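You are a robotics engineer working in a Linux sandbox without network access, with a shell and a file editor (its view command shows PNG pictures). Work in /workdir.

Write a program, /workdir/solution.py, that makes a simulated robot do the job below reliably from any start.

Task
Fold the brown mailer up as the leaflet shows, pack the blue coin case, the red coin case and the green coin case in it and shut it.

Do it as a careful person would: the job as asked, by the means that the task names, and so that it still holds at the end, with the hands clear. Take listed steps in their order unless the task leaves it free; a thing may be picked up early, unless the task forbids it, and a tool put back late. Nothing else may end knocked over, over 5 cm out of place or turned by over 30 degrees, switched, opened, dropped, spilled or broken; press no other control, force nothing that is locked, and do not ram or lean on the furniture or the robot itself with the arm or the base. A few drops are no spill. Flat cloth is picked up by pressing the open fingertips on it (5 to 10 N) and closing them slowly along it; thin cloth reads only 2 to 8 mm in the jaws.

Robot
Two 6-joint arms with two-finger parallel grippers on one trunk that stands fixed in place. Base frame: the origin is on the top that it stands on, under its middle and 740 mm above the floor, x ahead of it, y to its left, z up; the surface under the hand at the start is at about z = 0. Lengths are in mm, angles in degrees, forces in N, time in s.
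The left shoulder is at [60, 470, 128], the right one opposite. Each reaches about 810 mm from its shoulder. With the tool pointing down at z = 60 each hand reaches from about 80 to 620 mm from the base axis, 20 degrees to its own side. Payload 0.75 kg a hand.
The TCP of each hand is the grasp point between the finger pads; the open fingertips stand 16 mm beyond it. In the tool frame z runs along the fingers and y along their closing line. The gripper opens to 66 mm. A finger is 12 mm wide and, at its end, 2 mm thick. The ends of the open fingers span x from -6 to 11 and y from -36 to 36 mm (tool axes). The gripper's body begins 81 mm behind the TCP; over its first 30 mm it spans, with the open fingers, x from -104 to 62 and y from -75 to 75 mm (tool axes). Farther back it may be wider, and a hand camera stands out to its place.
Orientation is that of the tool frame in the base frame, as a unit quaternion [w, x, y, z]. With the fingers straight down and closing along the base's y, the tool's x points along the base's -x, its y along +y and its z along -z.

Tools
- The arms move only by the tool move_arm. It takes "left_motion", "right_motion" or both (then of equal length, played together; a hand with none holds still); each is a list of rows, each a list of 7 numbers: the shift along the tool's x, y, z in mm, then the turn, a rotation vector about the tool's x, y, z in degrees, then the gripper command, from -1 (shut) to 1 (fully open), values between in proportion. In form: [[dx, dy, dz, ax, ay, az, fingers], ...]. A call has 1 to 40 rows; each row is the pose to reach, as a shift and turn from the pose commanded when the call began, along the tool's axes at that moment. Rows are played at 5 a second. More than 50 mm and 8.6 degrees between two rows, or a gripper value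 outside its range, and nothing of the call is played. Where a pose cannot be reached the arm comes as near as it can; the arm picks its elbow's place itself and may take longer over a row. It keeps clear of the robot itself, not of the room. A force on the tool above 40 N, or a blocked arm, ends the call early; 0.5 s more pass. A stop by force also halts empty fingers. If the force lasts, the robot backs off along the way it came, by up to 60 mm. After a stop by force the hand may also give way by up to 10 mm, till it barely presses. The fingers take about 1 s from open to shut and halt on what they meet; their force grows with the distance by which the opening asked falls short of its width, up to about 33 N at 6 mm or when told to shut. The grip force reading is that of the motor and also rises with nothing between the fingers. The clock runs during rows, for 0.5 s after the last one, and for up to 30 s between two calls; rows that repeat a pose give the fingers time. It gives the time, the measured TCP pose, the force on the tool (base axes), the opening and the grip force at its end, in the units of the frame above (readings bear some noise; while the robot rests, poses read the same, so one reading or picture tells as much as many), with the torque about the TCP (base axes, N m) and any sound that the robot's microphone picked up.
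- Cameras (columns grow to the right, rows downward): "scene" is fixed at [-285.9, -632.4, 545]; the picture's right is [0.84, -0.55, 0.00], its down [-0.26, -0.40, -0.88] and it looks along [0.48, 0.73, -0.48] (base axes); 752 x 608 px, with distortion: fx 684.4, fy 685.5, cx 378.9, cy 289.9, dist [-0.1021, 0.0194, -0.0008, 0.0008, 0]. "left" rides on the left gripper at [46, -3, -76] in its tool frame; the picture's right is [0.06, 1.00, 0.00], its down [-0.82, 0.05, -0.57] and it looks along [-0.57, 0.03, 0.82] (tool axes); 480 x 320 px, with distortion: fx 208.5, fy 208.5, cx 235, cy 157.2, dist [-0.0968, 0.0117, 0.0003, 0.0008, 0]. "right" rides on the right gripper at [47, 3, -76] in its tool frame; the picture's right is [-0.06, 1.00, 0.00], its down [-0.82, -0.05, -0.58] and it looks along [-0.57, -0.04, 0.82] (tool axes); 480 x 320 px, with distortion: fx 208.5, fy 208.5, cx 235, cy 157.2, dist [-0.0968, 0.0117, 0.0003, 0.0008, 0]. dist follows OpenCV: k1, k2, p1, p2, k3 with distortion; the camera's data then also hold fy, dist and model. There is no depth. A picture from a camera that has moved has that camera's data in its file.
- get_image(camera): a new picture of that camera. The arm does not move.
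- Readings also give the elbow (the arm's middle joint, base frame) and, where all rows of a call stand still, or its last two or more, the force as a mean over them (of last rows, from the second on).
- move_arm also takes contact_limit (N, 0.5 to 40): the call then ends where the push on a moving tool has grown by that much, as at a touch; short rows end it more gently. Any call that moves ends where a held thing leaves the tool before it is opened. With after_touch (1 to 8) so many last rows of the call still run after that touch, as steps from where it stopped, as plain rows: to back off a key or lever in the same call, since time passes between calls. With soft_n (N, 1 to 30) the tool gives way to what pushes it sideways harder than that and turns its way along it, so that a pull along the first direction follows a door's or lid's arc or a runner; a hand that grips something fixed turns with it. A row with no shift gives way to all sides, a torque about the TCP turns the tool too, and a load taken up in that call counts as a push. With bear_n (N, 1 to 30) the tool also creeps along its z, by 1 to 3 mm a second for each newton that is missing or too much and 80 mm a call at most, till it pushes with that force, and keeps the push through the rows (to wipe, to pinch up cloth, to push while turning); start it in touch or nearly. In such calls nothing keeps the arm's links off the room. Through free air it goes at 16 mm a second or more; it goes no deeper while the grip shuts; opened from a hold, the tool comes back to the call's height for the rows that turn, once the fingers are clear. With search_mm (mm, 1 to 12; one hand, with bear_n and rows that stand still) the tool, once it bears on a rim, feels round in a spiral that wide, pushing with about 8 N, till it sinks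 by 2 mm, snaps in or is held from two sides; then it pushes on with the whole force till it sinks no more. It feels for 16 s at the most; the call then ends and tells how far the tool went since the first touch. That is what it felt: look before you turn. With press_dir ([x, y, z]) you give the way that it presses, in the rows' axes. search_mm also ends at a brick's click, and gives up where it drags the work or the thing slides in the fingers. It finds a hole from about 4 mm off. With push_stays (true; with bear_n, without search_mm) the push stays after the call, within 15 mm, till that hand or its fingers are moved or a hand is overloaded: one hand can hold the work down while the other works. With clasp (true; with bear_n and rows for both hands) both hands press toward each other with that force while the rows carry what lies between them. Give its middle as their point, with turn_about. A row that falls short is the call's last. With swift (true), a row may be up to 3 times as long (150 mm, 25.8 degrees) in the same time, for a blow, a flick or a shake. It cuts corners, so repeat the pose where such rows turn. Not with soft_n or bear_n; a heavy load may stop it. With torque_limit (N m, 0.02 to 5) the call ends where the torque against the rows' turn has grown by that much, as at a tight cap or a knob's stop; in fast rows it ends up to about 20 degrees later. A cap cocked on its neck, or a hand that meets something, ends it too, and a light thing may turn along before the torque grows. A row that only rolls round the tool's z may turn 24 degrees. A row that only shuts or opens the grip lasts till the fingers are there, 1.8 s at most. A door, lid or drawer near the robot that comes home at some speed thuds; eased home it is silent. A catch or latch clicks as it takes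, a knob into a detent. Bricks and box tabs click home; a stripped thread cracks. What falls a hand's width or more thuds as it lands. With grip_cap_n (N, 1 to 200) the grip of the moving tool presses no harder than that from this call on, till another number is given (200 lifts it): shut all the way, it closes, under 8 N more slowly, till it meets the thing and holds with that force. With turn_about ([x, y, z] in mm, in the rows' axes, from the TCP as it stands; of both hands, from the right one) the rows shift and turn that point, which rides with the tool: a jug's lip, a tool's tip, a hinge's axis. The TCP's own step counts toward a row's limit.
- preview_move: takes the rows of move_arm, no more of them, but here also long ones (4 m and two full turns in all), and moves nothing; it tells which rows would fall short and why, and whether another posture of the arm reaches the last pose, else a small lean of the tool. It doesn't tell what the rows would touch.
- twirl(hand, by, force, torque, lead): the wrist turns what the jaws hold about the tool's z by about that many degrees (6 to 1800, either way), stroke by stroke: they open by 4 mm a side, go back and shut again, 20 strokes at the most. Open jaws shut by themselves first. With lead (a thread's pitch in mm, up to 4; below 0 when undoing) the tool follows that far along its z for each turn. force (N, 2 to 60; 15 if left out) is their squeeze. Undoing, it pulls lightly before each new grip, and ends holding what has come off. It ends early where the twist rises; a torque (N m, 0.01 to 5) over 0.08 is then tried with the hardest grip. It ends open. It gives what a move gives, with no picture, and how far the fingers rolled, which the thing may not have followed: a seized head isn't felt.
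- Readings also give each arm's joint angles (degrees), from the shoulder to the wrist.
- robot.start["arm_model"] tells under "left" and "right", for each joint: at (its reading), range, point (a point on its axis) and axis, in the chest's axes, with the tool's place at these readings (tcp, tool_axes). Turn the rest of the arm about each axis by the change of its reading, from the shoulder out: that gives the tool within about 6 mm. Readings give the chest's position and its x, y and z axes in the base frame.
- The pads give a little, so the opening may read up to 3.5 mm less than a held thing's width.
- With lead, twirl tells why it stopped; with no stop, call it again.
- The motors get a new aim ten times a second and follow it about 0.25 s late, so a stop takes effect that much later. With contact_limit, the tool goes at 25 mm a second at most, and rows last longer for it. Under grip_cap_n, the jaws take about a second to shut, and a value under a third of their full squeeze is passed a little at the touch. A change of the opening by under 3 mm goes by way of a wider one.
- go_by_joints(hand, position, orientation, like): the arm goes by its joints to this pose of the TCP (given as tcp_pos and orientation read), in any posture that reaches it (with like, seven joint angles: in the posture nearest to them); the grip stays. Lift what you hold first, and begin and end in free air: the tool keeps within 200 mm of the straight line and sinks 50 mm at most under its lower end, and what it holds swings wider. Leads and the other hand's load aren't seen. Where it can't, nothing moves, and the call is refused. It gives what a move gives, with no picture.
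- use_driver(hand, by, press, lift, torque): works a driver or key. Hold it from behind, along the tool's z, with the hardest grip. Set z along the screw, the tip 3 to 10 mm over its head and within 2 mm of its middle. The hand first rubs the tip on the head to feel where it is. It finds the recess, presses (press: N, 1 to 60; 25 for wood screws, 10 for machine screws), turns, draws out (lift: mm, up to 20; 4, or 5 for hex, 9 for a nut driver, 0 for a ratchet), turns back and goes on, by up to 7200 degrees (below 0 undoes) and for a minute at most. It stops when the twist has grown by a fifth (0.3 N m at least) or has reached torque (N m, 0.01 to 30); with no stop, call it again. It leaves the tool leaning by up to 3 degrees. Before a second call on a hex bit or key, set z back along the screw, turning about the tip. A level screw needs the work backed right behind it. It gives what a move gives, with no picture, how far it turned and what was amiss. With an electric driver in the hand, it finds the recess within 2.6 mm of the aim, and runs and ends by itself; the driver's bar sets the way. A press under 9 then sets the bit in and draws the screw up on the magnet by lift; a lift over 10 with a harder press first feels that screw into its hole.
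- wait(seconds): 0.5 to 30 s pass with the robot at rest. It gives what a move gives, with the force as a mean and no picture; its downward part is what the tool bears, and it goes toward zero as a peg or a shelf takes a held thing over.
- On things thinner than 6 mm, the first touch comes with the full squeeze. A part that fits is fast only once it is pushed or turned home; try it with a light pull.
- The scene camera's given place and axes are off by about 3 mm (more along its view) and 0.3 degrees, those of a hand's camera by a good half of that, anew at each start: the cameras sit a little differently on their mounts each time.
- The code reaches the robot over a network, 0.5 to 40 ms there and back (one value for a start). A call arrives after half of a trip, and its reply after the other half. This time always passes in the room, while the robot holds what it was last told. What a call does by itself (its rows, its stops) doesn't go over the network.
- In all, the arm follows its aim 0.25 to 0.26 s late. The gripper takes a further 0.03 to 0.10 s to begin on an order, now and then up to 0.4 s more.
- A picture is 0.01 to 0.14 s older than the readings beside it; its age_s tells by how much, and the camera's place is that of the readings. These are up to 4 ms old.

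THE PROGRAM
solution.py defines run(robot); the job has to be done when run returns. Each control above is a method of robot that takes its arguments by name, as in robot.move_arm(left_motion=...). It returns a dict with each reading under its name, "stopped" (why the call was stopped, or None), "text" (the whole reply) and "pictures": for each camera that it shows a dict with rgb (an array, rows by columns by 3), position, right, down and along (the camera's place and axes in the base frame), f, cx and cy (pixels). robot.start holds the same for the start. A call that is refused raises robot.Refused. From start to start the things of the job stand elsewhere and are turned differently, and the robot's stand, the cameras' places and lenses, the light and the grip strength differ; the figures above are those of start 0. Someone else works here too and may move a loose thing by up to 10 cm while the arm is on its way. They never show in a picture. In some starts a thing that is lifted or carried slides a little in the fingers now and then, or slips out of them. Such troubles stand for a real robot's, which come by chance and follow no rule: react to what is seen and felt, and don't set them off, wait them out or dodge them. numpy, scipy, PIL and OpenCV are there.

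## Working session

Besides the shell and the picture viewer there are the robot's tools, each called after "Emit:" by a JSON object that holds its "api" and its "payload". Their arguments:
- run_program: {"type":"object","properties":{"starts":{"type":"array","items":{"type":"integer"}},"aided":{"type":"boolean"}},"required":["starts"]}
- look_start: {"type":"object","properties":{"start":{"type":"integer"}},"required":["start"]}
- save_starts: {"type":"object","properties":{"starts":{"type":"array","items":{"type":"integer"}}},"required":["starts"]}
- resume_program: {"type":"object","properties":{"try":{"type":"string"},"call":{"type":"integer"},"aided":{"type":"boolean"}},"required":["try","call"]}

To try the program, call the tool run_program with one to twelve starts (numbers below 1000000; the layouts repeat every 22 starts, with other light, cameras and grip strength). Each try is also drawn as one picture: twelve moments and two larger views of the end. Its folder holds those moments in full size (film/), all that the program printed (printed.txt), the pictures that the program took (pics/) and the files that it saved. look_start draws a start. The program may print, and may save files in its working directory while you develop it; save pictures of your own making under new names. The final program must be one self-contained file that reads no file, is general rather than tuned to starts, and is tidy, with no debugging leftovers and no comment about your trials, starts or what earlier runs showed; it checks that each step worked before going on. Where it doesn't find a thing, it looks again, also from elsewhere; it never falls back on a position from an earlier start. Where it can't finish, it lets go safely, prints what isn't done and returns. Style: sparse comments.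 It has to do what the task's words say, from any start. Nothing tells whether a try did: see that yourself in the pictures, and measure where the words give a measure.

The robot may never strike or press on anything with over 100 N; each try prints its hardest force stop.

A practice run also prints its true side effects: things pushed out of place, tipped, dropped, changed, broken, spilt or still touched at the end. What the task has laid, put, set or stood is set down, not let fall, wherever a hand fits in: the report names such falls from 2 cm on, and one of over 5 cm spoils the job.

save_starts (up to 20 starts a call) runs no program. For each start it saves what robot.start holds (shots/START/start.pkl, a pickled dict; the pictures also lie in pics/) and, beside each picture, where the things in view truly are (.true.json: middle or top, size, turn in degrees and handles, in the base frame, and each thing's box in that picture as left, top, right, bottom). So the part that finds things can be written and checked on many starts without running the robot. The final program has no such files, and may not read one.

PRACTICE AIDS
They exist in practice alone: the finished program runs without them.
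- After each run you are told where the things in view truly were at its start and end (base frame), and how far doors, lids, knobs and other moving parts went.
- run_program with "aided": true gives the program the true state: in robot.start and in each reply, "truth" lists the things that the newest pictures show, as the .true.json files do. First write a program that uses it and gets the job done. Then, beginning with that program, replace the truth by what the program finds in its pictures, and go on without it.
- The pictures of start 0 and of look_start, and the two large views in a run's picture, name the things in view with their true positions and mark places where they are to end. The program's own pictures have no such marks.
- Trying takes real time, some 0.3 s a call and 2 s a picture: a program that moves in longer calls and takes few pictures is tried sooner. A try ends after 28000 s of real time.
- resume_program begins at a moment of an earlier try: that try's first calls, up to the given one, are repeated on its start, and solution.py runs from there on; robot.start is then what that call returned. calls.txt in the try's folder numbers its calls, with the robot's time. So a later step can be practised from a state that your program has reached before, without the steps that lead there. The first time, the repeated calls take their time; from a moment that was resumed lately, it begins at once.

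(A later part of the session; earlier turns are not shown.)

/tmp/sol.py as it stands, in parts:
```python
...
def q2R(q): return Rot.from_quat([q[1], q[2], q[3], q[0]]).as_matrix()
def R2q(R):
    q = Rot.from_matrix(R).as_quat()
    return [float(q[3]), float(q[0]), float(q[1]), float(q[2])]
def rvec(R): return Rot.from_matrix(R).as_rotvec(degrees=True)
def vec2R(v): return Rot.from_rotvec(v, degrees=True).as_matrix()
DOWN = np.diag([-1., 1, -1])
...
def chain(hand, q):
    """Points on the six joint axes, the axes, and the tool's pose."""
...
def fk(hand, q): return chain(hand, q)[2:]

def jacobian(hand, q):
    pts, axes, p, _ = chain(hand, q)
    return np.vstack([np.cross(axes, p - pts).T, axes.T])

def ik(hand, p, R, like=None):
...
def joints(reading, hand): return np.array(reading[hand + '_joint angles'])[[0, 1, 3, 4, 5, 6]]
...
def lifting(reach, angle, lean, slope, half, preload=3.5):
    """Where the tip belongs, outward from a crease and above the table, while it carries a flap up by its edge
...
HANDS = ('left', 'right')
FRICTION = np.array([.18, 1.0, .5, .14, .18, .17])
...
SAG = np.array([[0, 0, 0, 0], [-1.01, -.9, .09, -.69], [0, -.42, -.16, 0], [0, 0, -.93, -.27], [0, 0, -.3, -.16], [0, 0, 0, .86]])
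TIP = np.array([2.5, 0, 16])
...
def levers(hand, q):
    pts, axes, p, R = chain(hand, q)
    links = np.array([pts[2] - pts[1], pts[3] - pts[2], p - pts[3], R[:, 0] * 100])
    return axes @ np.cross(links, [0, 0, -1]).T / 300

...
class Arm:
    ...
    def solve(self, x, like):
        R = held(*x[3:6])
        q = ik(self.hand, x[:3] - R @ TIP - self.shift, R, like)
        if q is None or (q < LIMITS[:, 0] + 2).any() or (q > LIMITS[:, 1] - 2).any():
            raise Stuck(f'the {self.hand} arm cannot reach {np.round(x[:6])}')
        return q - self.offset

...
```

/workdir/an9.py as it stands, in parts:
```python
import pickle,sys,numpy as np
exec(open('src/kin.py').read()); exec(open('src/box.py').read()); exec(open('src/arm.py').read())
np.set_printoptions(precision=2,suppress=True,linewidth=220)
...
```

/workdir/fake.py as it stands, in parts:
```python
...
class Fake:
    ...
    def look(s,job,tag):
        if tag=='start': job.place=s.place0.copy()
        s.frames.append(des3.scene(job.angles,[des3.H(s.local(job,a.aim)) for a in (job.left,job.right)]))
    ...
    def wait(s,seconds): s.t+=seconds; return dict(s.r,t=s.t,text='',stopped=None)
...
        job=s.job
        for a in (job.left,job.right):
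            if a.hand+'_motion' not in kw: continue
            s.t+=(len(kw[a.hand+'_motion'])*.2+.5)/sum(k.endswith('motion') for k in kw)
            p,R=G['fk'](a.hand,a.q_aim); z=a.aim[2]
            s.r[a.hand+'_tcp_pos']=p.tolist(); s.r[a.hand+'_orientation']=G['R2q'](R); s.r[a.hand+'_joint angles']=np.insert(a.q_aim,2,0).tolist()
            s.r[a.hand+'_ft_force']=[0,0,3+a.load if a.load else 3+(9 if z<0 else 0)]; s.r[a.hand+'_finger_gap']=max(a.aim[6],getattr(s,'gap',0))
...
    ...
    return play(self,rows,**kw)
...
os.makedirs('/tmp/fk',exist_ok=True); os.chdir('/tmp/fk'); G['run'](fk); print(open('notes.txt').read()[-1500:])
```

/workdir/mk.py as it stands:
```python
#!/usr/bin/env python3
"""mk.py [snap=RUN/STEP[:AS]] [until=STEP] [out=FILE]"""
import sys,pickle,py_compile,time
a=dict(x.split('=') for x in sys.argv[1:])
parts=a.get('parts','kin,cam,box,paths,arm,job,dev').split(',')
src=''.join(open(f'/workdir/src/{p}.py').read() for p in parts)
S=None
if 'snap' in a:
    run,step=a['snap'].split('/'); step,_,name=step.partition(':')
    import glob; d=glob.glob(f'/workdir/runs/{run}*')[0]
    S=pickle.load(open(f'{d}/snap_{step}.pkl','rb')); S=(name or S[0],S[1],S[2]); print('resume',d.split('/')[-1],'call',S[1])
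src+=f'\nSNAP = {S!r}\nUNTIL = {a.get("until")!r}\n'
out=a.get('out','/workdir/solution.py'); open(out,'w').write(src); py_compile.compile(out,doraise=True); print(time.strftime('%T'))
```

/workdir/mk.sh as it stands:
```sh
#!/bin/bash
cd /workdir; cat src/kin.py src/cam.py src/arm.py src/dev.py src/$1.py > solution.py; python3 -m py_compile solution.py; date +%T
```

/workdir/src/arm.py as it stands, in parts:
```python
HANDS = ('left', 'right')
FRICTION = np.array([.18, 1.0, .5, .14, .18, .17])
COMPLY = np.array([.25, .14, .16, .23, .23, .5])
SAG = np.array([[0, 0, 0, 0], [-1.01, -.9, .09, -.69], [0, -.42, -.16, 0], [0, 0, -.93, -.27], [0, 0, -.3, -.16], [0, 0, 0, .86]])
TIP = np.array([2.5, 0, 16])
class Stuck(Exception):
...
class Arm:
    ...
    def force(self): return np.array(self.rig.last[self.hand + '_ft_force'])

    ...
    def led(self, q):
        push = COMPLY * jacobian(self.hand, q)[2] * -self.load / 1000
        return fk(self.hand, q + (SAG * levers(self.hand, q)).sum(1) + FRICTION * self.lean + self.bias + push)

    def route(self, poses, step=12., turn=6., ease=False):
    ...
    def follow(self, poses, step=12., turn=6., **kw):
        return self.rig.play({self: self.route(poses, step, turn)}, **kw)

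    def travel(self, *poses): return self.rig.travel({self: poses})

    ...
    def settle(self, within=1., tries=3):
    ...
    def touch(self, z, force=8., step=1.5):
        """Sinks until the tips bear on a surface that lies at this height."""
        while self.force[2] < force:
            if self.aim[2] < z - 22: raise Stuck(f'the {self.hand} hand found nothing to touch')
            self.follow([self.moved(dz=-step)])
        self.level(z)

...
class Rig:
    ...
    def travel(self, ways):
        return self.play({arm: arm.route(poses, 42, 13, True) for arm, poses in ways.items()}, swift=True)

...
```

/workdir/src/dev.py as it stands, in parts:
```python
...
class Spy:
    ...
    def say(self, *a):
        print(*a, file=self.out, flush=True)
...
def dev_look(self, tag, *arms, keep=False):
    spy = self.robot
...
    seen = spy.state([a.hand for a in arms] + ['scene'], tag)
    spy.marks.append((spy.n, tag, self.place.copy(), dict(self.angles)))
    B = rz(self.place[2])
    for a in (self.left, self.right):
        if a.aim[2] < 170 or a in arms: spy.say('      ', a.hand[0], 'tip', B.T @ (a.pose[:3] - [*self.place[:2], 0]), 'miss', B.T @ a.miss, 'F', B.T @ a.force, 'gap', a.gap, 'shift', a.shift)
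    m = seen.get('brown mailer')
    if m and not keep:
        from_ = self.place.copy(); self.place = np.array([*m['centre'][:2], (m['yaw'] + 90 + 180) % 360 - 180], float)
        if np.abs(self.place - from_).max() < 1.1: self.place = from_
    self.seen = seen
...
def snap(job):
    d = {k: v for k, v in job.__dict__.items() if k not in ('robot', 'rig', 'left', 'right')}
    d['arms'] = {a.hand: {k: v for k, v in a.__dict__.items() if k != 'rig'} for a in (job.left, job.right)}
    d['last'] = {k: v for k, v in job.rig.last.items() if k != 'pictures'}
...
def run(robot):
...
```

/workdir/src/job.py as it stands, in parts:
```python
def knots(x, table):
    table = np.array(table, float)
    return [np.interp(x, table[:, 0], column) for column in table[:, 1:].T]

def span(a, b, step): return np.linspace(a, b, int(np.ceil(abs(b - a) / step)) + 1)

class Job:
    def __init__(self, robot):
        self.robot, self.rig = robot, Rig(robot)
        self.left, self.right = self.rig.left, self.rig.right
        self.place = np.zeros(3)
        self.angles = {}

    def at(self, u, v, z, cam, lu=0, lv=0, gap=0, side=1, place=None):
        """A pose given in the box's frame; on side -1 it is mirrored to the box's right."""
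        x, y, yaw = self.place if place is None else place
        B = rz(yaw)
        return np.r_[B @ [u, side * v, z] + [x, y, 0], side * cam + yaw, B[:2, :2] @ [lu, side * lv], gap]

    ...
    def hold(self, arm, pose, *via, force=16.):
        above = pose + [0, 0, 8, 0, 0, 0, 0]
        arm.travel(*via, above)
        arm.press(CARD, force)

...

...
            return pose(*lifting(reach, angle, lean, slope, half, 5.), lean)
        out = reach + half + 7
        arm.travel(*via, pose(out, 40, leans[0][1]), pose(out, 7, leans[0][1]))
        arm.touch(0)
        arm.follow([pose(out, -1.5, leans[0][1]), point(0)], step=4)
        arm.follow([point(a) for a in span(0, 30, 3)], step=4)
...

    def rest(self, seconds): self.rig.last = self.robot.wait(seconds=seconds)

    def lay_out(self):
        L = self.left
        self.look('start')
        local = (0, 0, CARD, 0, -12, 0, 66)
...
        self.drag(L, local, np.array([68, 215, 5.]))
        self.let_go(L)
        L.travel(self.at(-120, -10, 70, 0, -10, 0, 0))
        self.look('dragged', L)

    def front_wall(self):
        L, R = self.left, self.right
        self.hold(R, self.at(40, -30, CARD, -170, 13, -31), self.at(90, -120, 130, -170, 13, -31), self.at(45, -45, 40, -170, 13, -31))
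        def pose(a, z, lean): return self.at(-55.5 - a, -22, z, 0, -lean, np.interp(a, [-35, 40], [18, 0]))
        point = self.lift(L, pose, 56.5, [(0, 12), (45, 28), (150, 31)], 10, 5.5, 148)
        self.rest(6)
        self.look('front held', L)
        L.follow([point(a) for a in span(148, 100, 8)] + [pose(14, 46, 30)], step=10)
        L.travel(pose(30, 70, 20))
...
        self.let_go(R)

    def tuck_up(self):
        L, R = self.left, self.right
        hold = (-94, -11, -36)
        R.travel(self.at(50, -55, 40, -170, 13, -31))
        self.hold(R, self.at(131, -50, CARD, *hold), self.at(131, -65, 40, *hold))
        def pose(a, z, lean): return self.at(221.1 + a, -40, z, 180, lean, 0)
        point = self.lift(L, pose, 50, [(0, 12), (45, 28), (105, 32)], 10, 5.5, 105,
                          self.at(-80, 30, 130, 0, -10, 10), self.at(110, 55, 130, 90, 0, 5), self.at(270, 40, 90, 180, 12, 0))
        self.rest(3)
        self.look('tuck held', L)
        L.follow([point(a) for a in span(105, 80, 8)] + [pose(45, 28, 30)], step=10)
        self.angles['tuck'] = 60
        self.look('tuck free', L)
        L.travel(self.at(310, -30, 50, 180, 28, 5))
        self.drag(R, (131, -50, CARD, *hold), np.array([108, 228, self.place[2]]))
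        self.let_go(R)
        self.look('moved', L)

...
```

```bash
cd /workdir && cat > fitsag.py <<'EOF'
import pickle,sys,glob,os,numpy as np
for f in ('kin','box','arm'): exec(open(f'src/{f}.py').read())
np.set_printoptions(precision=2,suppress=True,linewidth=220)
def samples(path):
    L=pickle.load(open(path,'rb')); out=[]
    if not isinstance(L[0],tuple) or len(L[0])!=3 or L[0][0]!='start' or L[0][2].get('t')!=0: return []
    cmd={h:(np.array(L[0][2][h+'_tcp_pos']),q2R(L[0][2][h+'_orientation'])) for h in HANDS}
    qc={h:joints(L[0][2],h) for h in HANDS}; qm=dict(qc)
    for i,(name,kw,r) in enumerate(L):
        if name=='go_by_joints':
            h=kw['hand']; cmd[h]=(np.array(kw['position']),q2R(kw['orientation'])); qc[h]=ik(h,*cmd[h],joints(r,h)); qm[h]=joints(r,h)
        if name!='move_arm': continue
        for h in HANDS:
            m=kw.get(h+'_motion')
            if m is None: continue
            p,R=cmd[h]; Q=[qc[h]]
            for row in m:
                q=ik(h,p+R@row[:3],R@vec2R(row[3:6]),Q[-1]); Q.append(Q[-1] if q is None else q)
            cmd[h]=(p+R@m[-1][:3],R@vec2R(m[-1][3:6])); qc[h]=Q[-1]; Q=np.array(Q)
            me=(np.array(r[h+'_tcp_pos']),q2R(r[h+'_orientation'])); q=ik(h,*me,joints(r,h))
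            if q is None: continue
            if r['stopped'] or 'out of reach' in r['text']: cmd[h]=me; qc[h]=q; qm[h]=q; continue
            s=np.zeros(6)
            for j in range(6):
                d=Q[-1,j]-Q[:,j]; k=np.flatnonzero(np.abs(d)>2.4*FRICTION[j]+.3)
                if len(k) and (np.sign(d[k[-1]])*d[k[-1]:]>-.03).all(): s[j]=np.sign(d[k[-1]])
            tip=me[0]+me[1]@TIP
            J=jacobian(h,q); tau=J[:3].T@np.array(r[h+'_ft_force'])/1000+J[3:].T@np.array(r[h+'_wrist_torque'])
            out.append(dict(run=path.split('/')[1],i=i,h=h,q=q,e=Q[-1]-q,s=s,z=tip[2],swift=bool(kw.get('swift')),lev=levers(h,q),tau=tau,v=Q[-1]-Q[-2],gap=r[h+'_finger_gap']))
            qm[h]=q
    return out
S=[]
for p in sorted(glob.glob('runs/*/log.pkl')):
    try: s=samples(p)
    except Exception as e: s=[]
    S+=s
pickle.dump(S,open('/tmp/S.pkl','wb'))
if __name__=='__main__':
  from collections import Counter; print(Counter(s['run'] for s in S))
  for j in range(6):
    D=[s for s in S if s['s'][j] and s['z']>16 and not (s['run'][:3] in('009','010','011','012','008','007') and s['z']<62)]
    A=np.array([np.r_[s['lev'][j],s['s'][j]] for s in D]); b=np.array([s['e'][j] for s in D])
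    w=np.linalg.solve(A.T@A+np.eye(5)*1e-2,A.T@b); res=b-A@w
    print(j,len(D),w,'rms',res.std().round(2),'old',(b-A@np.r_[SAG[j],FRICTION[j]]).std().round(2))
    if j in(1,2):
        for s,r,o in zip(D,res,b-A@np.r_[SAG[j],FRICTION[j]]):
            if s['run'][:3]=='015': print('    ',s['h'],s['i'],s['swift'],s['s'][j],s['lev'][j],'e %.2f res %.2f old %.2f tau %.2f v %.2f'%(s['e'][j],r,o,s['tau'][j],s['v'][j]))
EOF
python3 fitsag.py
```

```text
Counter({'009_start7': 84, '015_start7': 65, '012_start7': 42, '007_start7': 34, '011_start7': 33, '010_start7': 28, '006_start7': 23, '008_start7': 19})
0 36 [0.   0.   0.   0.   0.11] rms 0.25 old 0.25
1 39 [-0.98 -0.59 -1.44 -2.22  1.07] rms 0.54 old 0.63
     left 2 True 1.0 [ 0.31  0.77  0.01 -0.01] e 0.88 res 0.57 old 0.88 tau -0.71 v 1.76
     left 8 True 1.0 [ 0.17  0.88 -0.06 -0.18] e 0.58 res -0.28 old 0.42 tau 0.77 v 0.37
     right 11 True 1.0 [ 0.83  0.94  0.3  -0.15] e 0.50 res 0.91 old 1.06 tau 1.13 v 2.03
     left 29 False 1.0 [ 0.29  0.78 -0.1  -0.16] e 0.46 res -0.36 old 0.35 tau 0.34 v 1.80
     left 30 True -1.0 [ 0.21  0.87 -0.07 -0.15] e -1.09 res 0.29 old 0.81 tau 1.58 v -0.65
     right 33 False -1.0 [ 0.84  0.94  0.3  -0.15] e -2.48 res 0.08 old 0.09 tau 2.36 v -0.42
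     right 34 True -1.0 [ 0.78  0.95  0.29 -0.16] e -2.75 res -0.28 old -0.24 tau 0.63 v -1.16
     right 35 True 1.0 [ 0.78  0.9   0.42 -0.25] e 0.44 res 0.71 old 0.83 tau 0.64 v 1.97
     left 38 True 1.0 [ 0.66  0.9  -0.08 -0.24] e 1.37 res 0.83 old 1.69 tau -1.76 v 1.18
     left 55 False 1.0 [ 0.69  0.92 -0.17 -0.24] e 1.05 res 0.44 old 1.44 tau 0.60 v 0.39
     left 56 False -1.0 [ 0.67  0.91 -0.25 -0.21] e -1.15 res 0.29 old 1.22 tau -0.20 v -0.56
     left 60 False 1.0 [ 0.75  0.93 -0.24 -0.23] e 1.01 res 0.38 old 1.47 tau 0.72 v 1.31
     right 65 False -1.0 [ 0.88  0.96  0.41 -0.26] e -2.85 res -0.34 old -0.32 tau 1.53 v -0.41
     right 68 True -1.0 [ 0.75  0.94  0.41 -0.25] e -2.62 res -0.22 old -0.22 tau -0.22 v -1.34
     right 69 True 1.0 [ 0.63  0.8   0.35 -0.16] e 0.45 res 0.63 old 0.66 tau -1.24 v 1.32
     left 73 False -1.0 [ 0.58  0.87 -0.18 -0.24] e -1.15 res 0.20 old 1.07 tau -0.12 v -0.84
     left 74 False -1.0 [ 0.17  0.97 -0.02 -0.22] e -0.60 res 0.70 old 1.30 tau -0.01 v -1.67
     left 77 False -1.0 [-0.14  0.99  0.11 -0.01] e -0.35 res 1.31 old 1.38 tau -0.51 v -0.12
     left 80 False 1.0 [0.11 0.86 0.01 0.15] e 0.61 res 0.51 old 0.60 tau -0.80 v 2.20
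     left 84 False 1.0 [-0.12  1.    0.1  -0.08] e 1.40 res 0.77 old 1.11 tau 0.76 v 0.76
     right 88 False -1.0 [ 0.65  0.79  0.35 -0.15] e -2.24 res 0.08 old -0.02 tau 2.71 v -0.57
     right 89 True -1.0 [ 0.49  0.83  0.33 -0.17] e -1.81 res 0.34 old 0.30 tau 1.30 v -1.23
2 43 [ 0.53 -0.47  0.93  0.75  0.52] rms 0.3 old 0.41
     left 2 True 1.0 [ 0.31  0.77  0.01 -0.01] e 0.58 res 0.26 old 0.41 tau -0.95 v 0.97
     left 7 False -1.0 [ 0.12  0.74 -0.02 -0.08] e -1.16 res -0.28 old -0.35 tau 1.39 v -0.35
     left 8 True -1.0 [ 0.17  0.88 -0.06 -0.18] e -1.12 res -0.08 old -0.26 tau 2.59 v -1.26
     right 11 True -1.0 [ 0.83  0.94  0.3  -0.15] e -0.74 res -0.39 old 0.20 tau 3.24 v -1.50
     left 24 False -1.0 [ 0.37  0.8  -0.12 -0.16] e -0.64 res 0.29 old 0.18 tau 2.46 v -0.41
     left 25 False 1.0 [ 0.21  0.68  0.04 -0.15] e 0.02 res -0.22 old -0.19 tau -1.26 v 1.72
     left 29 False -1.0 [ 0.29  0.78 -0.1  -0.16] e -1.26 res -0.31 old -0.44 tau 2.39 v -2.72
     left 30 True -1.0 [ 0.21  0.87 -0.07 -0.15] e -1.31 res -0.32 old -0.45 tau 1.40 v -0.90
     right 33 False -1.0 [ 0.84  0.94  0.3  -0.15] e -0.38 res -0.03 old 0.56 tau 0.99 v -0.27
     right 34 True 1.0 [ 0.78  0.95  0.29 -0.16] e 1.23 res 0.58 old 1.17 tau -2.59 v 0.97
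     right 35 True -1.0 [ 0.78  0.9   0.42 -0.25] e -0.85 res -0.51 old 0.10 tau 2.89 v -1.37
     left 38 True 1.0 [ 0.66  0.9  -0.08 -0.24] e -0.29 res -0.48 old -0.42 tau -1.75 v 1.93
     left 55 False -1.0 [ 0.69  0.92 -0.17 -0.24] e -0.97 res -0.05 old -0.11 tau 3.01 v -0.93
     left 56 False 1.0 [ 0.67  0.91 -0.25 -0.21] e 0.25 res 0.18 old 0.09 tau -2.91 v 1.33
     left 60 False -1.0 [ 0.75  0.93 -0.24 -0.23] e -0.97 res -0.01 old -0.11 tau 3.05 v -1.95
     left 63 True -1.0 [ 0.76  0.96 -0.21 -0.25] e -0.89 res 0.07 old -0.01 tau 2.97 v -0.97
     right 65 False -1.0 [ 0.88  0.96  0.41 -0.26] e 0.37 res 0.69 old 1.34 tau -0.10 v -0.27
     right 68 True 1.0 [ 0.75  0.94  0.41 -0.25] e 0.71 res 0.03 old 0.67 tau -3.33 v 1.47
     right 69 True 1.0 [ 0.63  0.8   0.35 -0.16] e 0.19 res -0.51 old 0.08 tau -1.27 v 0.66
     left 73 False 1.0 [ 0.58  0.87 -0.18 -0.24] e -0.10 res -0.17 old -0.26 tau -2.86 v 1.11
     left 74 False 1.0 [ 0.17  0.97 -0.02 -0.22] e -0.04 res -0.02 old -0.13 tau -2.77 v 0.78
     left 77 False 1.0 [-0.14  0.99  0.11 -0.01] e 0.11 res 0.02 old 0.04 tau -2.80 v 1.01
     left 80 False 1.0 [0.11 0.86 0.01 0.15] e 0.17 res -0.13 old 0.03 tau -1.15 v 0.48
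     left 84 False -1.0 [-0.12  1.    0.1  -0.08] e -0.70 res 0.32 old 0.24 tau 2.69 v -1.49
     left 85 True -1.0 [-0.12  1.    0.1  -0.08] e -1.63 res -0.61 old -0.69 tau 1.28 v -1.15
     right 88 False -1.0 [ 0.65  0.79  0.35 -0.15] e -0.04 res 0.31 old 0.85 tau 1.91 v -0.33
     right 89 True 1.0 [ 0.49  0.83  0.33 -0.17] e 0.31 res -0.27 old 0.22 tau -1.35 v 0.57
3 33 [ 0.   -0.    1.42 -0.14  0.15] rms 0.63 old 0.82
4 43 [-0.19  0.05 -0.59 -0.63  0.16] rms 0.28 old 0.29
5 44 [-3.9   4.01  0.    2.61  0.21] rms 0.44 old 0.62
```

```bash
cd /workdir && cat > fitsag2.py <<'EOF'
import pickle,numpy as np
for f in ('kin','box','arm'): exec(open(f'src/{f}.py').read())
np.set_printoptions(precision=2,suppress=True,linewidth=220)
S=pickle.load(open('/tmp/S.pkl','rb'))
for h in HANDS:
  for j in range(6):
    D=[s for s in S if s['h']==h and s['s'][j] and s['z']>16 and not (s['run'][:3] in('009','010','011','012','008','007') and s['z']<62)]
    def feat(s):
        pts,axes,p,R=chain(h,s['q']); ly=axes[j]@np.cross(R[:,1]*100,[0,0,-1])/300
        return np.r_[s['lev'][j],ly,1,s['q'][j]/100,s['s'][j],s['s'][j]*abs(s['lev'][j]@[1,.7,.3,0])]
    A=np.array([feat(s) for s in D]); b=np.array([s['e'][j] for s in D])
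    w=np.linalg.solve(A.T@A+np.eye(9)*2e-2,A.T@b); res=b-A@w
    print(h,j,len(D),w,'rms',res.std().round(2))
    if j in (3,):
        for s,r in zip(D,res): print('     ',s['run'][:3],s['i'],s['q'].round(),s['s'][j],s['lev'][j],'e %.2f tau %.2f'%(s['e'][j],s['tau'][j]))
EOF
python3 fitsag2.py; cat src/e2.py | head -40; cat an5.py an6.py
```

```text
left 0 20 [ 0.    0.    0.    0.    0.    0.31 -0.59  0.17  0.  ] rms 0.24
left 1 19 [-0.02  2.31 -0.52  1.02  0.37 -2.08  0.45  0.11  0.78] rms 0.35
left 2 23 [ 0.52  0.13  1.    0.4  -0.06 -0.95  0.3   0.64 -0.15] rms 0.25
left 3 21 [-0.   -0.    2.41  1.63 -2.07  0.8   0.37  0.09  1.14] rms 0.23
      006 3 [ 48. -10. 134.  58.  34. -85.] 1.0 [ 0.   -0.   -0.26  0.13] e 0.50 tau 0.28
      006 23 [ 77.  -5. 118.  -0.  68.  77.] 1.0 [-0.   0.   0.  -0.3] e 0.22 tau -0.22
      009 68 [106. -19. 128.  -6.  58.  24.] 1.0 [-0.   -0.    0.06 -0.11] e 0.14 tau -0.04
      009 71 [ 73. -15. 126.   6.  50.  76.] 1.0 [ 0.    0.   -0.05 -0.31] e -0.29 tau 0.01
      015 2 [ 87.   6. 123. -17.  51. -78.] -1.0 [-0.   -0.    0.12  0.25] e 0.90 tau 0.11
      015 7 [ 99.  -4. 137. -17.  50. -65.] 1.0 [-0.   -0.    0.11  0.23] e 1.47 tau 0.07
      015 8 [119.  -2. 120. -11.  67. -51.] 1.0 [-0.   -0.    0.1   0.24] e 1.63 tau -0.04
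      015 24 [118.  10. 117. -23.  66. -48.] -1.0 [0.   0.   0.19 0.21] e 0.93 tau 0.27
      015 25 [113.   1. 137. -50.  51. -29.] -1.0 [ 0.   -0.    0.27  0.17] e 1.20 tau -0.20
      015 29 [119.   5. 123. -34.  66. -41.] 1.0 [ 0.   -0.    0.26  0.19] e 1.52 tau 0.27
      015 30 [115.   1. 119. -22.  68. -53.] 1.0 [0.   0.   0.2  0.24] e 1.61 tau 0.44
      015 38 [41. 29. 86.  9. 72. 39.] 1.0 [-0.    0.   -0.09 -0.2 ] e -0.34 tau 0.02
      015 55 [39. 32. 81. 15. 83. 37.] 1.0 [-0.    0.   -0.16 -0.19] e -0.25 tau -0.21
      015 56 [40. 30. 85. 21. 89. 37.] 1.0 [-0.   -0.   -0.22 -0.17] e 0.02 tau 0.02
      015 60 [37. 36. 75. 19. 91. 36.] -1.0 [-0.    0.   -0.2  -0.17] e -0.52 tau -0.05
      015 63 [32. 37. 68. 20. 94. 32.] 1.0 [ 0.    0.   -0.22 -0.15] e -0.40 tau -0.11
      015 73 [32. 24. 95. 24. 79. 28.] 1.0 [-0.    0.   -0.23 -0.15] e -0.34 tau 0.12
      015 74 [ 44.  -2. 105.  17.  79.  45.] -1.0 [-0.   -0.   -0.19 -0.23] e -0.58 tau 0.08
      015 77 [ 84. -19. 119.  -3.  71.  89.] -1.0 [-0.    0.    0.03 -0.33] e 0.63 tau -0.02
      015 80 [113.  -5. 126. -22.  61. 129.] -1.0 [-0.    0.    0.19 -0.24] e 0.99 tau -0.23
      015 84 [ 72. -18. 111.   3.  78.  75.] 1.0 [-0.    0.   -0.03 -0.32] e 0.43 tau 0.09
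left 4 24 [ 0.19  0.18  0.12  0.51  0.21 -0.74  1.16  0.27 -0.11] rms 0.21
left 5 22 [-0.91  2.64  0.   -0.19 -0.56 -0.5   0.39  0.18  0.2 ] rms 0.29
right 0 16 [ 0.    0.    0.    0.    0.    0.43 -0.58  0.14  0.  ] rms 0.12
right 1 20 [-0.41 -2.09  0.28 -1.52  0.6   0.3   0.67 -0.21  1.04] rms 0.25
right 2 20 [ 1.18 -0.32 -0.34  0.34 -0.17  0.06 -0.31  0.03  0.4 ] rms 0.29
right 3 12 [ 0.   -0.   -2.63  1.05 -1.24  0.22  0.54  0.07  0.06] rms 0.42
      008 3 [78. 25. 92. 20. 31. 58.] 1.0 [-0.   -0.   -0.1  -0.28] e 0.16 tau -0.21
      009 3 [79. 29. 81. 10. 46. 69.] 1.0 [ 0.   -0.   -0.08 -0.3 ] e 0.18 tau -0.08
      009 69 [79. 27. 76.  8. 53. 70.] -1.0 [ 0.   -0.   -0.08 -0.31] e 0.06 tau -0.00
      009 70 [ 77.  12. 100.   0.  69.  72.] -1.0 [-0.   -0.   -0.   -0.29] e -0.18 tau -0.14
      011 3 [ 82.  29.  79.   5.  52. -16.] 1.0 [ 0.   -0.   -0.05  0.07] e 0.44 tau 0.04
      015 33 [77. 44. 65. 27. 46. 50.] -1.0 [-0.   -0.   -0.21 -0.28] e 1.02 tau -0.20
      015 34 [76. 39. 70. 28. 47. 49.] 1.0 [ 0.   -0.   -0.21 -0.28] e 1.49 tau 0.13
      015 35 [ 76.  38.  77.  -2.  26. -11.] -1.0 [-0.   -0.    0.01  0.07] e 0.52 tau 0.10
      015 68 [ 74.  36.  73.   4.  32. -20.] 1.0 [ 0.   -0.   -0.02  0.09] e 1.36 tau 0.11
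      015 69 [ 76.  27. 100.  56.  30.  20.] 1.0 [ 0.   -0.   -0.22 -0.23] e 0.75 tau 0.16
      015 88 [ 76.  28. 100.  56.  30.  21.] -1.0 [-0.   -0.   -0.22 -0.23] e 1.48 tau -0.29
      015 89 [ 72.  18. 106.  52.  34.  24.] -1.0 [-0.   -0.   -0.24 -0.24] e 0.18 tau 0.20
right 4 19 [-0.4  -1.01  0.5  -0.42  0.44  0.73  0.05  0.42 -0.26] rms 0.19
right 5 22 [-2.51  0.37  0.   -0.88  1.21 -0.07 -0.1   0.24 -0.24] rms 0.34
import pickle
def run(robot):
    s=robot.start; log=[]
    cmd={}
    def strip(r): return {k:v for k,v in r.items() if k not in('text','pictures','truth')}
    def gj(h,p,R):
        r=robot.go_by_joints(hand=h,position=[float(x) for x in p],orientation=R2q(R))
        cmd[h]=(np.array(p,float),R); log.append(('gj',h,cmd[h],strip(r))); return r
    def go(h,p,R,g=1):
        p0,R0=cmd[h]
        d=R0.T@(np.array(p,float)-p0); rv=rvec(R0.T@R)
        n=int(max(np.linalg.norm(d)/20,np.linalg.norm(rv)/5))+3
        f=lambda k:(1-np.cos(np.pi*k/n))/2
        rows=[[*(d*f(k)),*(rv*f(k)),g] for k in range(1,n+1)]
        r=robot.move_arm(**{h+'_motion':[[float(x) for x in row] for row in rows]})
        cmd[h]=(np.array(p,float),R); log.append(('go',h,cmd[h],strip(r)))
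        if 'reach' in r['text'] or r['stopped']:
            log.pop(); print('SHORT',h,p,r['stopped']); gj(h,np.array(r[h+'_tcp_pos']),q2R(r[h+'_orientation']))
        return r
    rng=np.random.default_rng(1)
    gj('right',[250,-350,250],DOWN);gj('left',[250,350,250],DOWN)
    for h in('left','right'):
        sg=SIDE[h]
        for k in range(45):
            while 1:
                p=np.array([rng.uniform(150,300),sg*rng.uniform(-120,260),rng.uniform(110,200)])
                R=rx(-sg*rng.uniform(-10,50))@ry(rng.uniform(-30,30))@rz(-sg*rng.uniform(0,100))@DOWN
                q=ik(h,p,R)
                if q is not None and q[2]>40 and 25<q[4]<115: break
            go(h,p,R)
        go(h,[250,sg*350,250],DOWN)
    pickle.dump(log,open('log.pkl','wb'))
import pickle,sys
exec(open('src/kin.py').read())
np.set_printoptions(precision=2,suppress=True,linewidth=170)
for run in('005_start7','005_start3'):
  for hand in('left','right'):
    D=pickle.load(open(f'v/D_{run}_{hand}.pkl','rb'))
    q,dq,mv,G,F,J=map(np.array,zip(*D))
    J=J.copy();J[:,:3]/=1000
    tau=np.einsum('nij,ni->nj',J,F)
    tp=np.einsum('nij,ni->nj',J[:,:3],F[:,:3]);tr=np.einsum('nij,ni->nj',J[:,3:],F[:,3:])
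    if run=='005_start7' and hand=='right':
        for k in range(25): print(q[k].round(0),np.sign(mv[k]).astype(int),dq[k],tp[k,:5],tr[k])
    for j in range(6):
        m=abs(mv[:,j])>.6;s=np.sign(mv[m,j])
        print(run,hand[0],j,*[f'{(t[m,j]*s).mean():.2f}+-{(t[m,j]*s).std():.2f}' for t in(tau,tp,tr)])
import pickle,sys
exec(open('src/kin.py').read())
np.set_printoptions(precision=2,suppress=True,linewidth=170)
D=[]
for run in('005_start7','005_start3'):
  for hand in('left','right'):
    D+=pickle.load(open(f'v/D_{run}_{hand}.pkl','rb'))
q,dq,mv,G,F,J=map(np.array,zip(*D))
for j in range(6):
    m=abs(mv[:,j])>.8; s=np.sign(mv[m,j])
    cols=[k for k in range(4) if abs(G[:,j,k]).max()>1e-6]
    A=np.c_[G[m][:,j,cols],s]
    x=np.linalg.lstsq(A,dq[m,j],rcond=None)[0]
    e=A@x-dq[m,j]
    print(j,cols,x,e.std().round(2), 'by speed',[np.mean((dq[m,j]-A[:,:-1]@x[:-1])[k]*s[k]).round(2) for k in (abs(mv[m,j])<2,(abs(mv[m,j])>2)&(abs(mv[m,j])<4),abs(mv[m,j])>4)])
```

```bash
cd /workdir && cat > fitsag3.py <<'EOF'
import pickle,numpy as np
for f in ('kin','box','arm'): exec(open(f'src/{f}.py').read())
np.set_printoptions(precision=2,suppress=True,linewidth=220)
S=[s for s in pickle.load(open('/tmp/S.pkl','rb')) if s['z']>16 and not (s['run'][:3] in('009','010','011','012','008','007') and s['z']<62)]
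for s in S: s['start']=s['run'].split('start')[1]
for run in('005_start7','005_start3'):
  for h in HANDS:
    for q,dq,mv,G,F,J in pickle.load(open(f'v/D_{run}_{h}.pkl','rb')):
        S.append(dict(run=run,i=0,h=h,q=q,e=dq,s=np.sign(mv)*(abs(mv)>.8),start=run[-1],lev=levers(h,q)))
def feat(s,j):
    pts,axes,p,R=chain(s['h'],s['q']); ly=axes[j]@np.cross(R[:,1]*100,[0,0,-1])/300
    return np.r_[s['lev'][j],ly,1,s['q'][j]/100,s['s'][j]]
if __name__=='__main__':
 for j in range(6):
  for st in '73':
   for h in HANDS:
    D=[s for s in S if s['h']==h and s['s'][j] and s['start']==st]
    A=np.array([feat(s,j) for s in D]); b=np.array([s['e'][j] for s in D])
    w=np.linalg.solve(A.T@A+np.eye(A.shape[1])*2e-2,A.T@b); res=b-A@w
    old=np.array([s['run'][:3]=='005' for s in D])
    print(j,st,h[0],len(D),w,'rms',res.std().round(2),'005 mean %.2f'%res[old].mean(),'others %.2f'%(res[~old].std() if (~old).any() else 0))
EOF
python3 fitsag3.py; cat an4.py
```

```text
0 7 l 51 [ 0.    0.    0.    0.    0.    0.27 -0.49  0.21] rms 0.19 005 mean 0.03 others 0.25
0 7 r 51 [ 0.    0.    0.    0.    0.   -0.05  0.03  0.17] rms 0.13 005 mean -0.00 others 0.14
0 3 l 31 [ 0.    0.    0.    0.    0.   -0.08  0.21  0.16] rms 0.14 005 mean -0.00 others 0.00
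0 3 r 35 [ 0.    0.    0.    0.    0.   -0.09  0.14  0.16] rms 0.12 005 mean -0.00 others 0.00
1 7 l 60 [-1.04 -0.46 -1.24  0.65 -0.2   0.21  0.06  1.01] rms 0.45 005 mean -0.12 others 0.57
1 7 r 57 [-1.74 -1.25  0.2  -0.92 -0.1   0.41  1.4   1.11] rms 0.28 005 mean 0.01 others 0.35
1 3 l 41 [-1.46  0.36  0.14 -0.42 -0.11 -1.06  0.52  1.  ] rms 0.19 005 mean -0.00 others 0.00
1 3 r 37 [-1.31  0.58  0.06 -0.63  0.21 -1.31  0.51  0.91] rms 0.16 005 mean -0.00 others 0.00
2 7 l 65 [-0.04 -0.15 -0.16  0.14 -0.05 -0.14 -0.09  0.56] rms 0.32 005 mean 0.03 others 0.27
2 7 r 62 [ 0.75 -0.68  0.44  0.21  0.28 -0.65  0.67  0.51] rms 0.3 005 mean -0.07 others 0.36
2 3 l 42 [ 0.15  0.47 -0.58  0.84  0.   -1.    0.46  0.39] rms 0.21 005 mean -0.00 others 0.00
2 3 r 42 [ 0.13 -0.46 -0.07 -0.27 -0.35 -0.34  0.29  0.48] rms 0.17 005 mean -0.00 others 0.00
3 7 l 63 [ 0.   -0.   -0.06  1.3  -3.07  0.93 -0.08  0.23] rms 0.39 005 mean 0.03 others 0.43
3 7 r 50 [-0.   -0.    0.65 -0.18  0.58  0.23  1.2   0.17] rms 0.34 005 mean -0.08 others 0.55
3 3 l 42 [-0.    0.   -0.6  -0.04  0.2  -0.1   0.41  0.13] rms 0.24 005 mean -0.00 others 0.00
3 3 r 38 [ 0.   -0.   -1.19  0.18  0.1   0.12 -0.4   0.16] rms 0.29 005 mean 0.00 others 0.00
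4 7 l 67 [ 0.09  0.3  -0.21  0.33  0.03 -0.18  0.09  0.15] rms 0.24 005 mean -0.02 others 0.26
4 7 r 60 [ 0.05 -0.66 -0.17 -0.52 -0.09  0.29  0.26  0.18] rms 0.23 005 mean 0.01 others 0.25
4 3 l 43 [ 0.02  0.07 -0.47 -0.43 -0.19 -0.01 -0.13  0.16] rms 0.19 005 mean -0.00 others 0.00
4 3 r 41 [-0.03 -0.06 -0.23  0.06  0.48  0.03  0.01  0.31] rms 0.18 005 mean 0.00 others 0.00
5 7 l 63 [-0.09  1.73  0.    4.52  1.41 -0.19  0.52  0.23] rms 0.4 005 mean 0.11 others 0.42
5 7 r 64 [-0.26 -0.05  0.    0.64 -0.41 -0.05  0.02  0.17] rms 0.32 005 mean 0.06 others 0.39
5 3 l 41 [ 1.08 -0.66 -0.    0.78  0.85  0.04 -0.09  0.2 ] rms 0.25 005 mean 0.00 others 0.00
5 3 r 42 [-0.62  0.15  0.    0.39  0.94  0.02 -0.    0.25] rms 0.33 005 mean 0.00 others 0.00
import pickle,sys
exec(open('src/kin.py').read())
np.set_printoptions(precision=3,suppress=True,linewidth=170)
def levers(h,q):
    pts,ax,p,R=chain(h,q)
    up=np.array([0,0,1.])
    v=[pts[2]-pts[1],pts[3]-pts[2],p-pts[3],R[:,0]*100]
    G=np.zeros((6,4))
    for j,first in enumerate((0,0,1,2,2,2)):
        for k in range(first,4): G[j,k]=ax[j]@np.cross(v[k],-up)/300
    return G
for run in('005_start7','005_start3'):
  log=pickle.load(open(f'runs/{run}/log.pkl','rb'))
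  for hand in('left','right'):
    D=[];prev=None
    for kind,h,c,r in log:
        if h!=hand: continue
        q=joints(r,h); qc=ik(h,c[0],c[1],q); qm=ik(h,np.array(r[h+'_tcp_pos']),q2R(r[h+'_orientation']),q)
        if kind=='go' and prev is not None:
            qb=ik(h,c[0]+.15*(prev[0]-c[0]),c[1]@vec2R(.15*rvec(c[1].T@prev[1])),q)
            if qb is not None: D.append((qm,qc-qm,qc-qb,levers(h,qm),np.r_[r[h+'_ft_force'],r[h+'_wrist_torque']],jacobian(h,qm)))
        prev=c
    q,dq,mv,G,F,J=map(np.array,zip(*D))
    for j in range(6):
        m=abs(mv[:,j])>.6; s=np.sign(mv[m,j])
        cols=[k for k in range(4) if abs(G[:,j,k]).max()>1e-6]
        A=np.c_[G[m][:,j,cols],s,np.ones(m.sum())]
        x=np.linalg.lstsq(A,dq[m,j],rcond=None)[0]
        g=abs(A[:,:len(cols)]@x[:len(cols)])
        A2=np.c_[A,s*g]
        x2=np.linalg.lstsq(A2,dq[m,j],rcond=None)[0]
        print(run,hand[0],j,m.sum(),x,np.std(A@x-dq[m,j]).round(2),'|',x2,np.std(A2@x2-dq[m,j]).round(2))
    pickle.dump(D,open(f'v/D_{run}_{hand}.pkl','wb'))
```

```bash
cd /workdir && cat > /tmp/t.py <<'EOF'
import pickle,numpy as np
from scipy.optimize import least_squares
for f in ('kin','box','arm'): exec(open(f'src/{f}.py').read())
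np.set_printoptions(precision=2,suppress=True,linewidth=220)
S=pickle.load(open('/tmp/S.pkl','rb')); L=pickle.load(open('runs/015_start7/log.pkl','rb'))
for h in HANDS:
    D=[s for s in S if s['run'][:3]=='015' and s['h']==h and s['z']>16]
    p0=np.array(L[0][2][h+'_tcp_pos']); R0=q2R(L[0][2][h+'_orientation'])
    def res(x,flat=True):
        o=[]
        for s in D:
            p,R=fk(h,s['q']+s['e']); Q=vec2R(x[3:]); qc=ik(h,p0+x[:3]+Q@(p-p0),Q@R,s['q'])
            r=qc-s['q']-(SAG*s['lev']).sum(1)-FRICTION*s['s']; o.append(np.where(s['s']!=0,r,np.nan))
        o=np.array(o); return o[~np.isnan(o)] if flat else np.sqrt(np.nanmean(o**2,0))
    x=least_squares(res,np.zeros(6)).x
    print(h,x,'to DOWN',rvec(DOWN@R0.T),'before',res(np.zeros(6),False),'after',res(x,False))
EOF
python3 /tmp/t.py
```

```text
left [-1.04  1.38 12.23 -1.43 -0.8  -0.01] to DOWN [-0.8  -0.46  0.11] before [0.36 1.13 0.3  1.13 0.31 1.  ] after [0.16 0.2  0.28 0.17 0.23 0.24]
right [ 0.62  0.69  4.26  0.66 -0.79 -0.04] to DOWN [ 0.34 -0.46 -0.11] before [0.14 0.53 0.73 0.92 0.36 0.64] after [0.13 0.48 0.42 0.41 0.28 0.55]
```

```bash
cd /workdir && cat > fitsag4.py <<'EOF'
exec(open('fitsag3.py').read().split("if __name__")[0])
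L=pickle.load(open('runs/015_start7/log.pkl','rb'))
X={'left':[-1.04,1.38,12.23,-1.43,-.8,0],'right':[.62,.69,4.26,.66,-.79,0]}
for s in S:
    if s['run'][:3]=='015':
        h=s['h'];x=np.array(X[h]);p0=np.array(L[0][2][h+'_tcp_pos']);p,R=fk(h,s['q']+s['e']);Q=vec2R(x[3:]); s['e']=ik(h,p0+x[:3]+Q@(p-p0),Q@R,s['q'])-s['q']
def F(s,j):
    lev=s['lev'][j].copy(); lev[:(0,0,1,2,2,2)[j]]=0
    return np.r_[lev,s['s'][j],s['s'][j]*abs(lev@[1,.7,.3,-.05]) if j in(1,2) else 0]
for j in range(6):
    D=[s for s in S if s['s'][j]]
    A=np.array([F(s,j) for s in D]); b=np.array([s['e'][j] for s in D])
    w=np.linalg.solve(A.T@A+np.eye(A.shape[1])*2e-2,A.T@b); res=b-A@w
    g={}
    for s,r in zip(D,res): g.setdefault(s['h'][0]+s['start']+('*' if s['run'][:3]>'014' else ''),[]).append((r,r*s['s'][j]))
    print(j,len(D),w,'rms',res.std().round(2),' '.join(f'{k}:{np.mean(v,0).round(2)}' for k,v in g.items()))
EOF
python3 fitsag4.py
```

```text
0 168 [0.   0.   0.   0.   0.18 0.  ] rms 0.14 l7:[ 0.02 -0.  ] r7:[-0.04 -0.02] l7*:[0.   0.01] r7*:[0.02 0.01] l3:[0.05 0.01] r3:[-0.02  0.01]
1 195 [-0.98 -0.87 -0.15 -0.26  0.45  0.56] rms 0.18 l7:[-0.02  0.01] r7:[0.01 0.05] l7*:[0.01 0.02] r7*:[0.17 0.11] l3:[-0.04 -0.05] r3:[ 0.01 -0.06]
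2 211 [ 0.   -0.3  -0.14  0.4   0.73 -0.31] rms 0.27 r7:[0.01 0.02] l7:[0.01 0.04] l7*:[-0.07  0.02] r7*:[-0.04  0.04] l3:[ 0.03 -0.08] r3:[-0.01 -0.01]
3 193 [ 0.    0.   -0.92 -0.16  0.16  0.  ] rms 0.25 l7:[0.   0.01] r7:[ 0. -0.] l7*:[0.02 0.05] r7*:[0.08 0.02] l3:[-0.04 -0.  ] r3:[ 0.05 -0.04]
4 211 [ 0.    0.   -0.39 -0.19  0.19  0.  ] rms 0.22 l7:[ 0.01 -0.06] r7:[-0.03  0.04] l7*:[0.   0.04] r7*:[-0.03 -0.19] l3:[ 0.02 -0.02] r3:[0.01 0.07]
5 210 [ 0.    0.   -0.    0.85  0.22  0.  ] rms 0.31 l7:[0.02 0.01] r7:[ 0.01 -0.05] l7*:[-0.01  0.06] r7*:[-0.08  0.03] l3:[ 0.06 -0.  ] r3:[-0.    0.04]
```

```bash
cd /workdir && python3 - <<'EOF'
s=open('src/arm.py').read()
s=s.replace("FRICTION = np.array([.18, 1.0, .5, .14, .18, .17])","FRICTION = np.array([.18, .45, .52, .16, .19, .2])")
s=s.replace("SAG = np.array([[0, 0, 0, 0], [-1.01, -.9, .09, -.69], [0, -.42, -.16, 0], [0, 0, -.93, -.27], [0, 0, -.3, -.16], [0, 0, 0, .86]])",
"SAG = np.array([[0, 0, 0, 0], [-.98, -.87, -.15, -.26], [0, -.3, -.14, .4], [0, 0, -.92, -.16], [0, 0, -.39, -.19], [0, 0, 0, .85]])")
s=s.replace("""        return fk(self.hand, q + (SAG * levers(self.hand, q)).sum(1) + FRICTION * self.lean + self.bias + push)
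""","""        lever = levers(self.hand, q)
        friction = FRICTION + [0, .56 * abs(lever[1] @ [1, .7, .3, 0]), 0, 0, 0, 0]
        return fk(self.hand, q + (SAG * lever).sum(1) + friction * self.lean + self.bias + push)

    def swing(self, x):
        \"\"\"Goes by the joints, which also ties later rows to a known commanded pose.\"\"\"
        q = self.solve(x, self.q_aim)
        self.lean, self.bias, self.load = np.clip((q - self.q_aim) / .15, -1, 1), np.zeros(6), 0.
        p, R = self.led(q)
        self.rig.last = self.rig.robot.go_by_joints(hand=self.hand, position=p.tolist(), orientation=R2q(R), like=np.insert(q, 2, 0).tolist())
        self.cmd, self.q_aim, self.aim = (p, R), q, np.r_[x[:6], self.aim[6]]
""")
open('src/arm.py','w').write(s)

s=open('src/job.py').read()
a=s.index("    def lift("); b=s.index("    def rest(")
s=s[:a]+'''    def lift(self, arm, pose, reach, leans, slope, half, end, *via):
        """Carries a flat flap up by its edge; pose makes the hand's pose from the way out, height and lean."""
        lean, a = leans[0][1], reach + half + 6
        out = pose(1, 0, lean)[:3] - pose(0, 0, lean)[:3]
        arm.travel(*via, pose(a, 40, lean), pose(a, 7, lean))
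        arm.settle(2., 1)
        arm.touch(0, 7.)
        z = max(arm.aim[2] + 1, -5)
        while arm.miss @ out < PRELOAD or a > reach + half - 2:
            a -= 2.5 if a > reach + half - 2 else 1.5
            if a < reach + half - 14: raise Stuck('the finger met no edge')
            z -= max(arm.pose[2] - .3, 0)
            arm.follow([pose(a, z, lean)])
            self.robot.say('        slide', round(a - reach - half, 1), round(z, 1), 'lag %.1f z %.1f' % (arm.miss @ out, arm.pose[2]), 'F %.1f %.1f' % (arm.force @ out, arm.force[2]))
        felt = a + PRELOAD - reach - half
        def point(angle):
            lean = knots(angle, leans)[0]
            a, z = lifting(reach, angle, lean, slope, half, PRELOAD)
            return pose(a + felt * np.interp(angle, [45, 90], [1, 0]), z, lean)
        arm.follow([point(a) for a in span(3, 30, 3)], step=4)
        self.look('30', arm, keep=True)
        arm.follow([point(a) for a in span(30, end, 6)], step=8)
        return point

'''+s[b:]
s=s.replace("class Job:","PRELOAD = 5.\n\nclass Job:")
s=s.replace("""        self.hold(L, self.at(*local), self.at(0, 0, 110, 0, -12, 0, 66), force=12)""","""        L.swing(self.at(0, 0, 130, 0, -12, 0, 66))
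        self.right.swing(np.array([260, -60, 170, -170, 10, -25, 66]))
        self.hold(L, self.at(*local), force=17)""")
s=s.replace("""        self.angles['front'] = 90
        self.look('front free', L)""","""        self.angles['front'] = 90
        self.look('front free', L)
        self.need('front wall', 60)""")
s=s.replace("""        self.look('tuck free', L)""","""        self.look('tuck free', L)
        self.need('tuck flap', 35)""")
open('src/job.py','w').write(s)
s=open('src/dev.py').read()
s=s.replace("Job.look = dev_look","""Job.look = dev_look
def dev_need(self, name, least):
    if hasattr(self, 'seen') and name in self.seen and self.seen[name]['now'] < least: raise Stuck(name + ' did not fold')
Job.need = dev_need""")
s=s.replace("if type(spy._r).__name__ == 'Fake': return spy._r.look(self, tag)","if type(spy._r).__name__ == 'Fake': return spy._r.look(self, tag)")
open('src/dev.py','w').write(s)
s=open('fake.py').read()
s=s.replace("    def move_arm(s,**kw):","""    def go_by_joints(s,hand,**kw):
        s.t+=2; p,R=np.array(kw['position']),G['q2R'](kw['orientation']); s.r[hand+'_tcp_pos']=p.tolist(); s.r[hand+'_orientation']=kw['orientation']; s.r[hand+'_joint angles']=kw['like']
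        return dict(s.r,t=s.t,text='',stopped=None)
    def move_arm(s,**kw):""")
s=s.replace("G['Rig'].play=play2","""G['Rig'].play=play2
miss=G['Arm'].miss.fget
def miss2(self):
    f=inspect.stack()[1]
    return f.frame.f_locals['out']*6 if f.function=='lift' else miss(self)
G['Arm'].miss=property(miss2)""").replace("print(open('notes.txt').read()[-1500:])","print(''.join(l for l in open('notes.txt') if 'slide' not in l)[-1500:])")
open('fake.py','w').write(s)
EOF
python3 fake.py && ./mk.py
```

```text
  t=92 let_go<back_wall  n=2 R:wingR/rail=10@1
  t=93 back_wall swift n=4 R:wingR/rail=12@0
== lay_out 0 0.0
== front_wall 7 11.7
== tuck_up 25 38.0
== back_wall 45 66.10000000000002
== end 57 94.60000000000002

20:54:05
```

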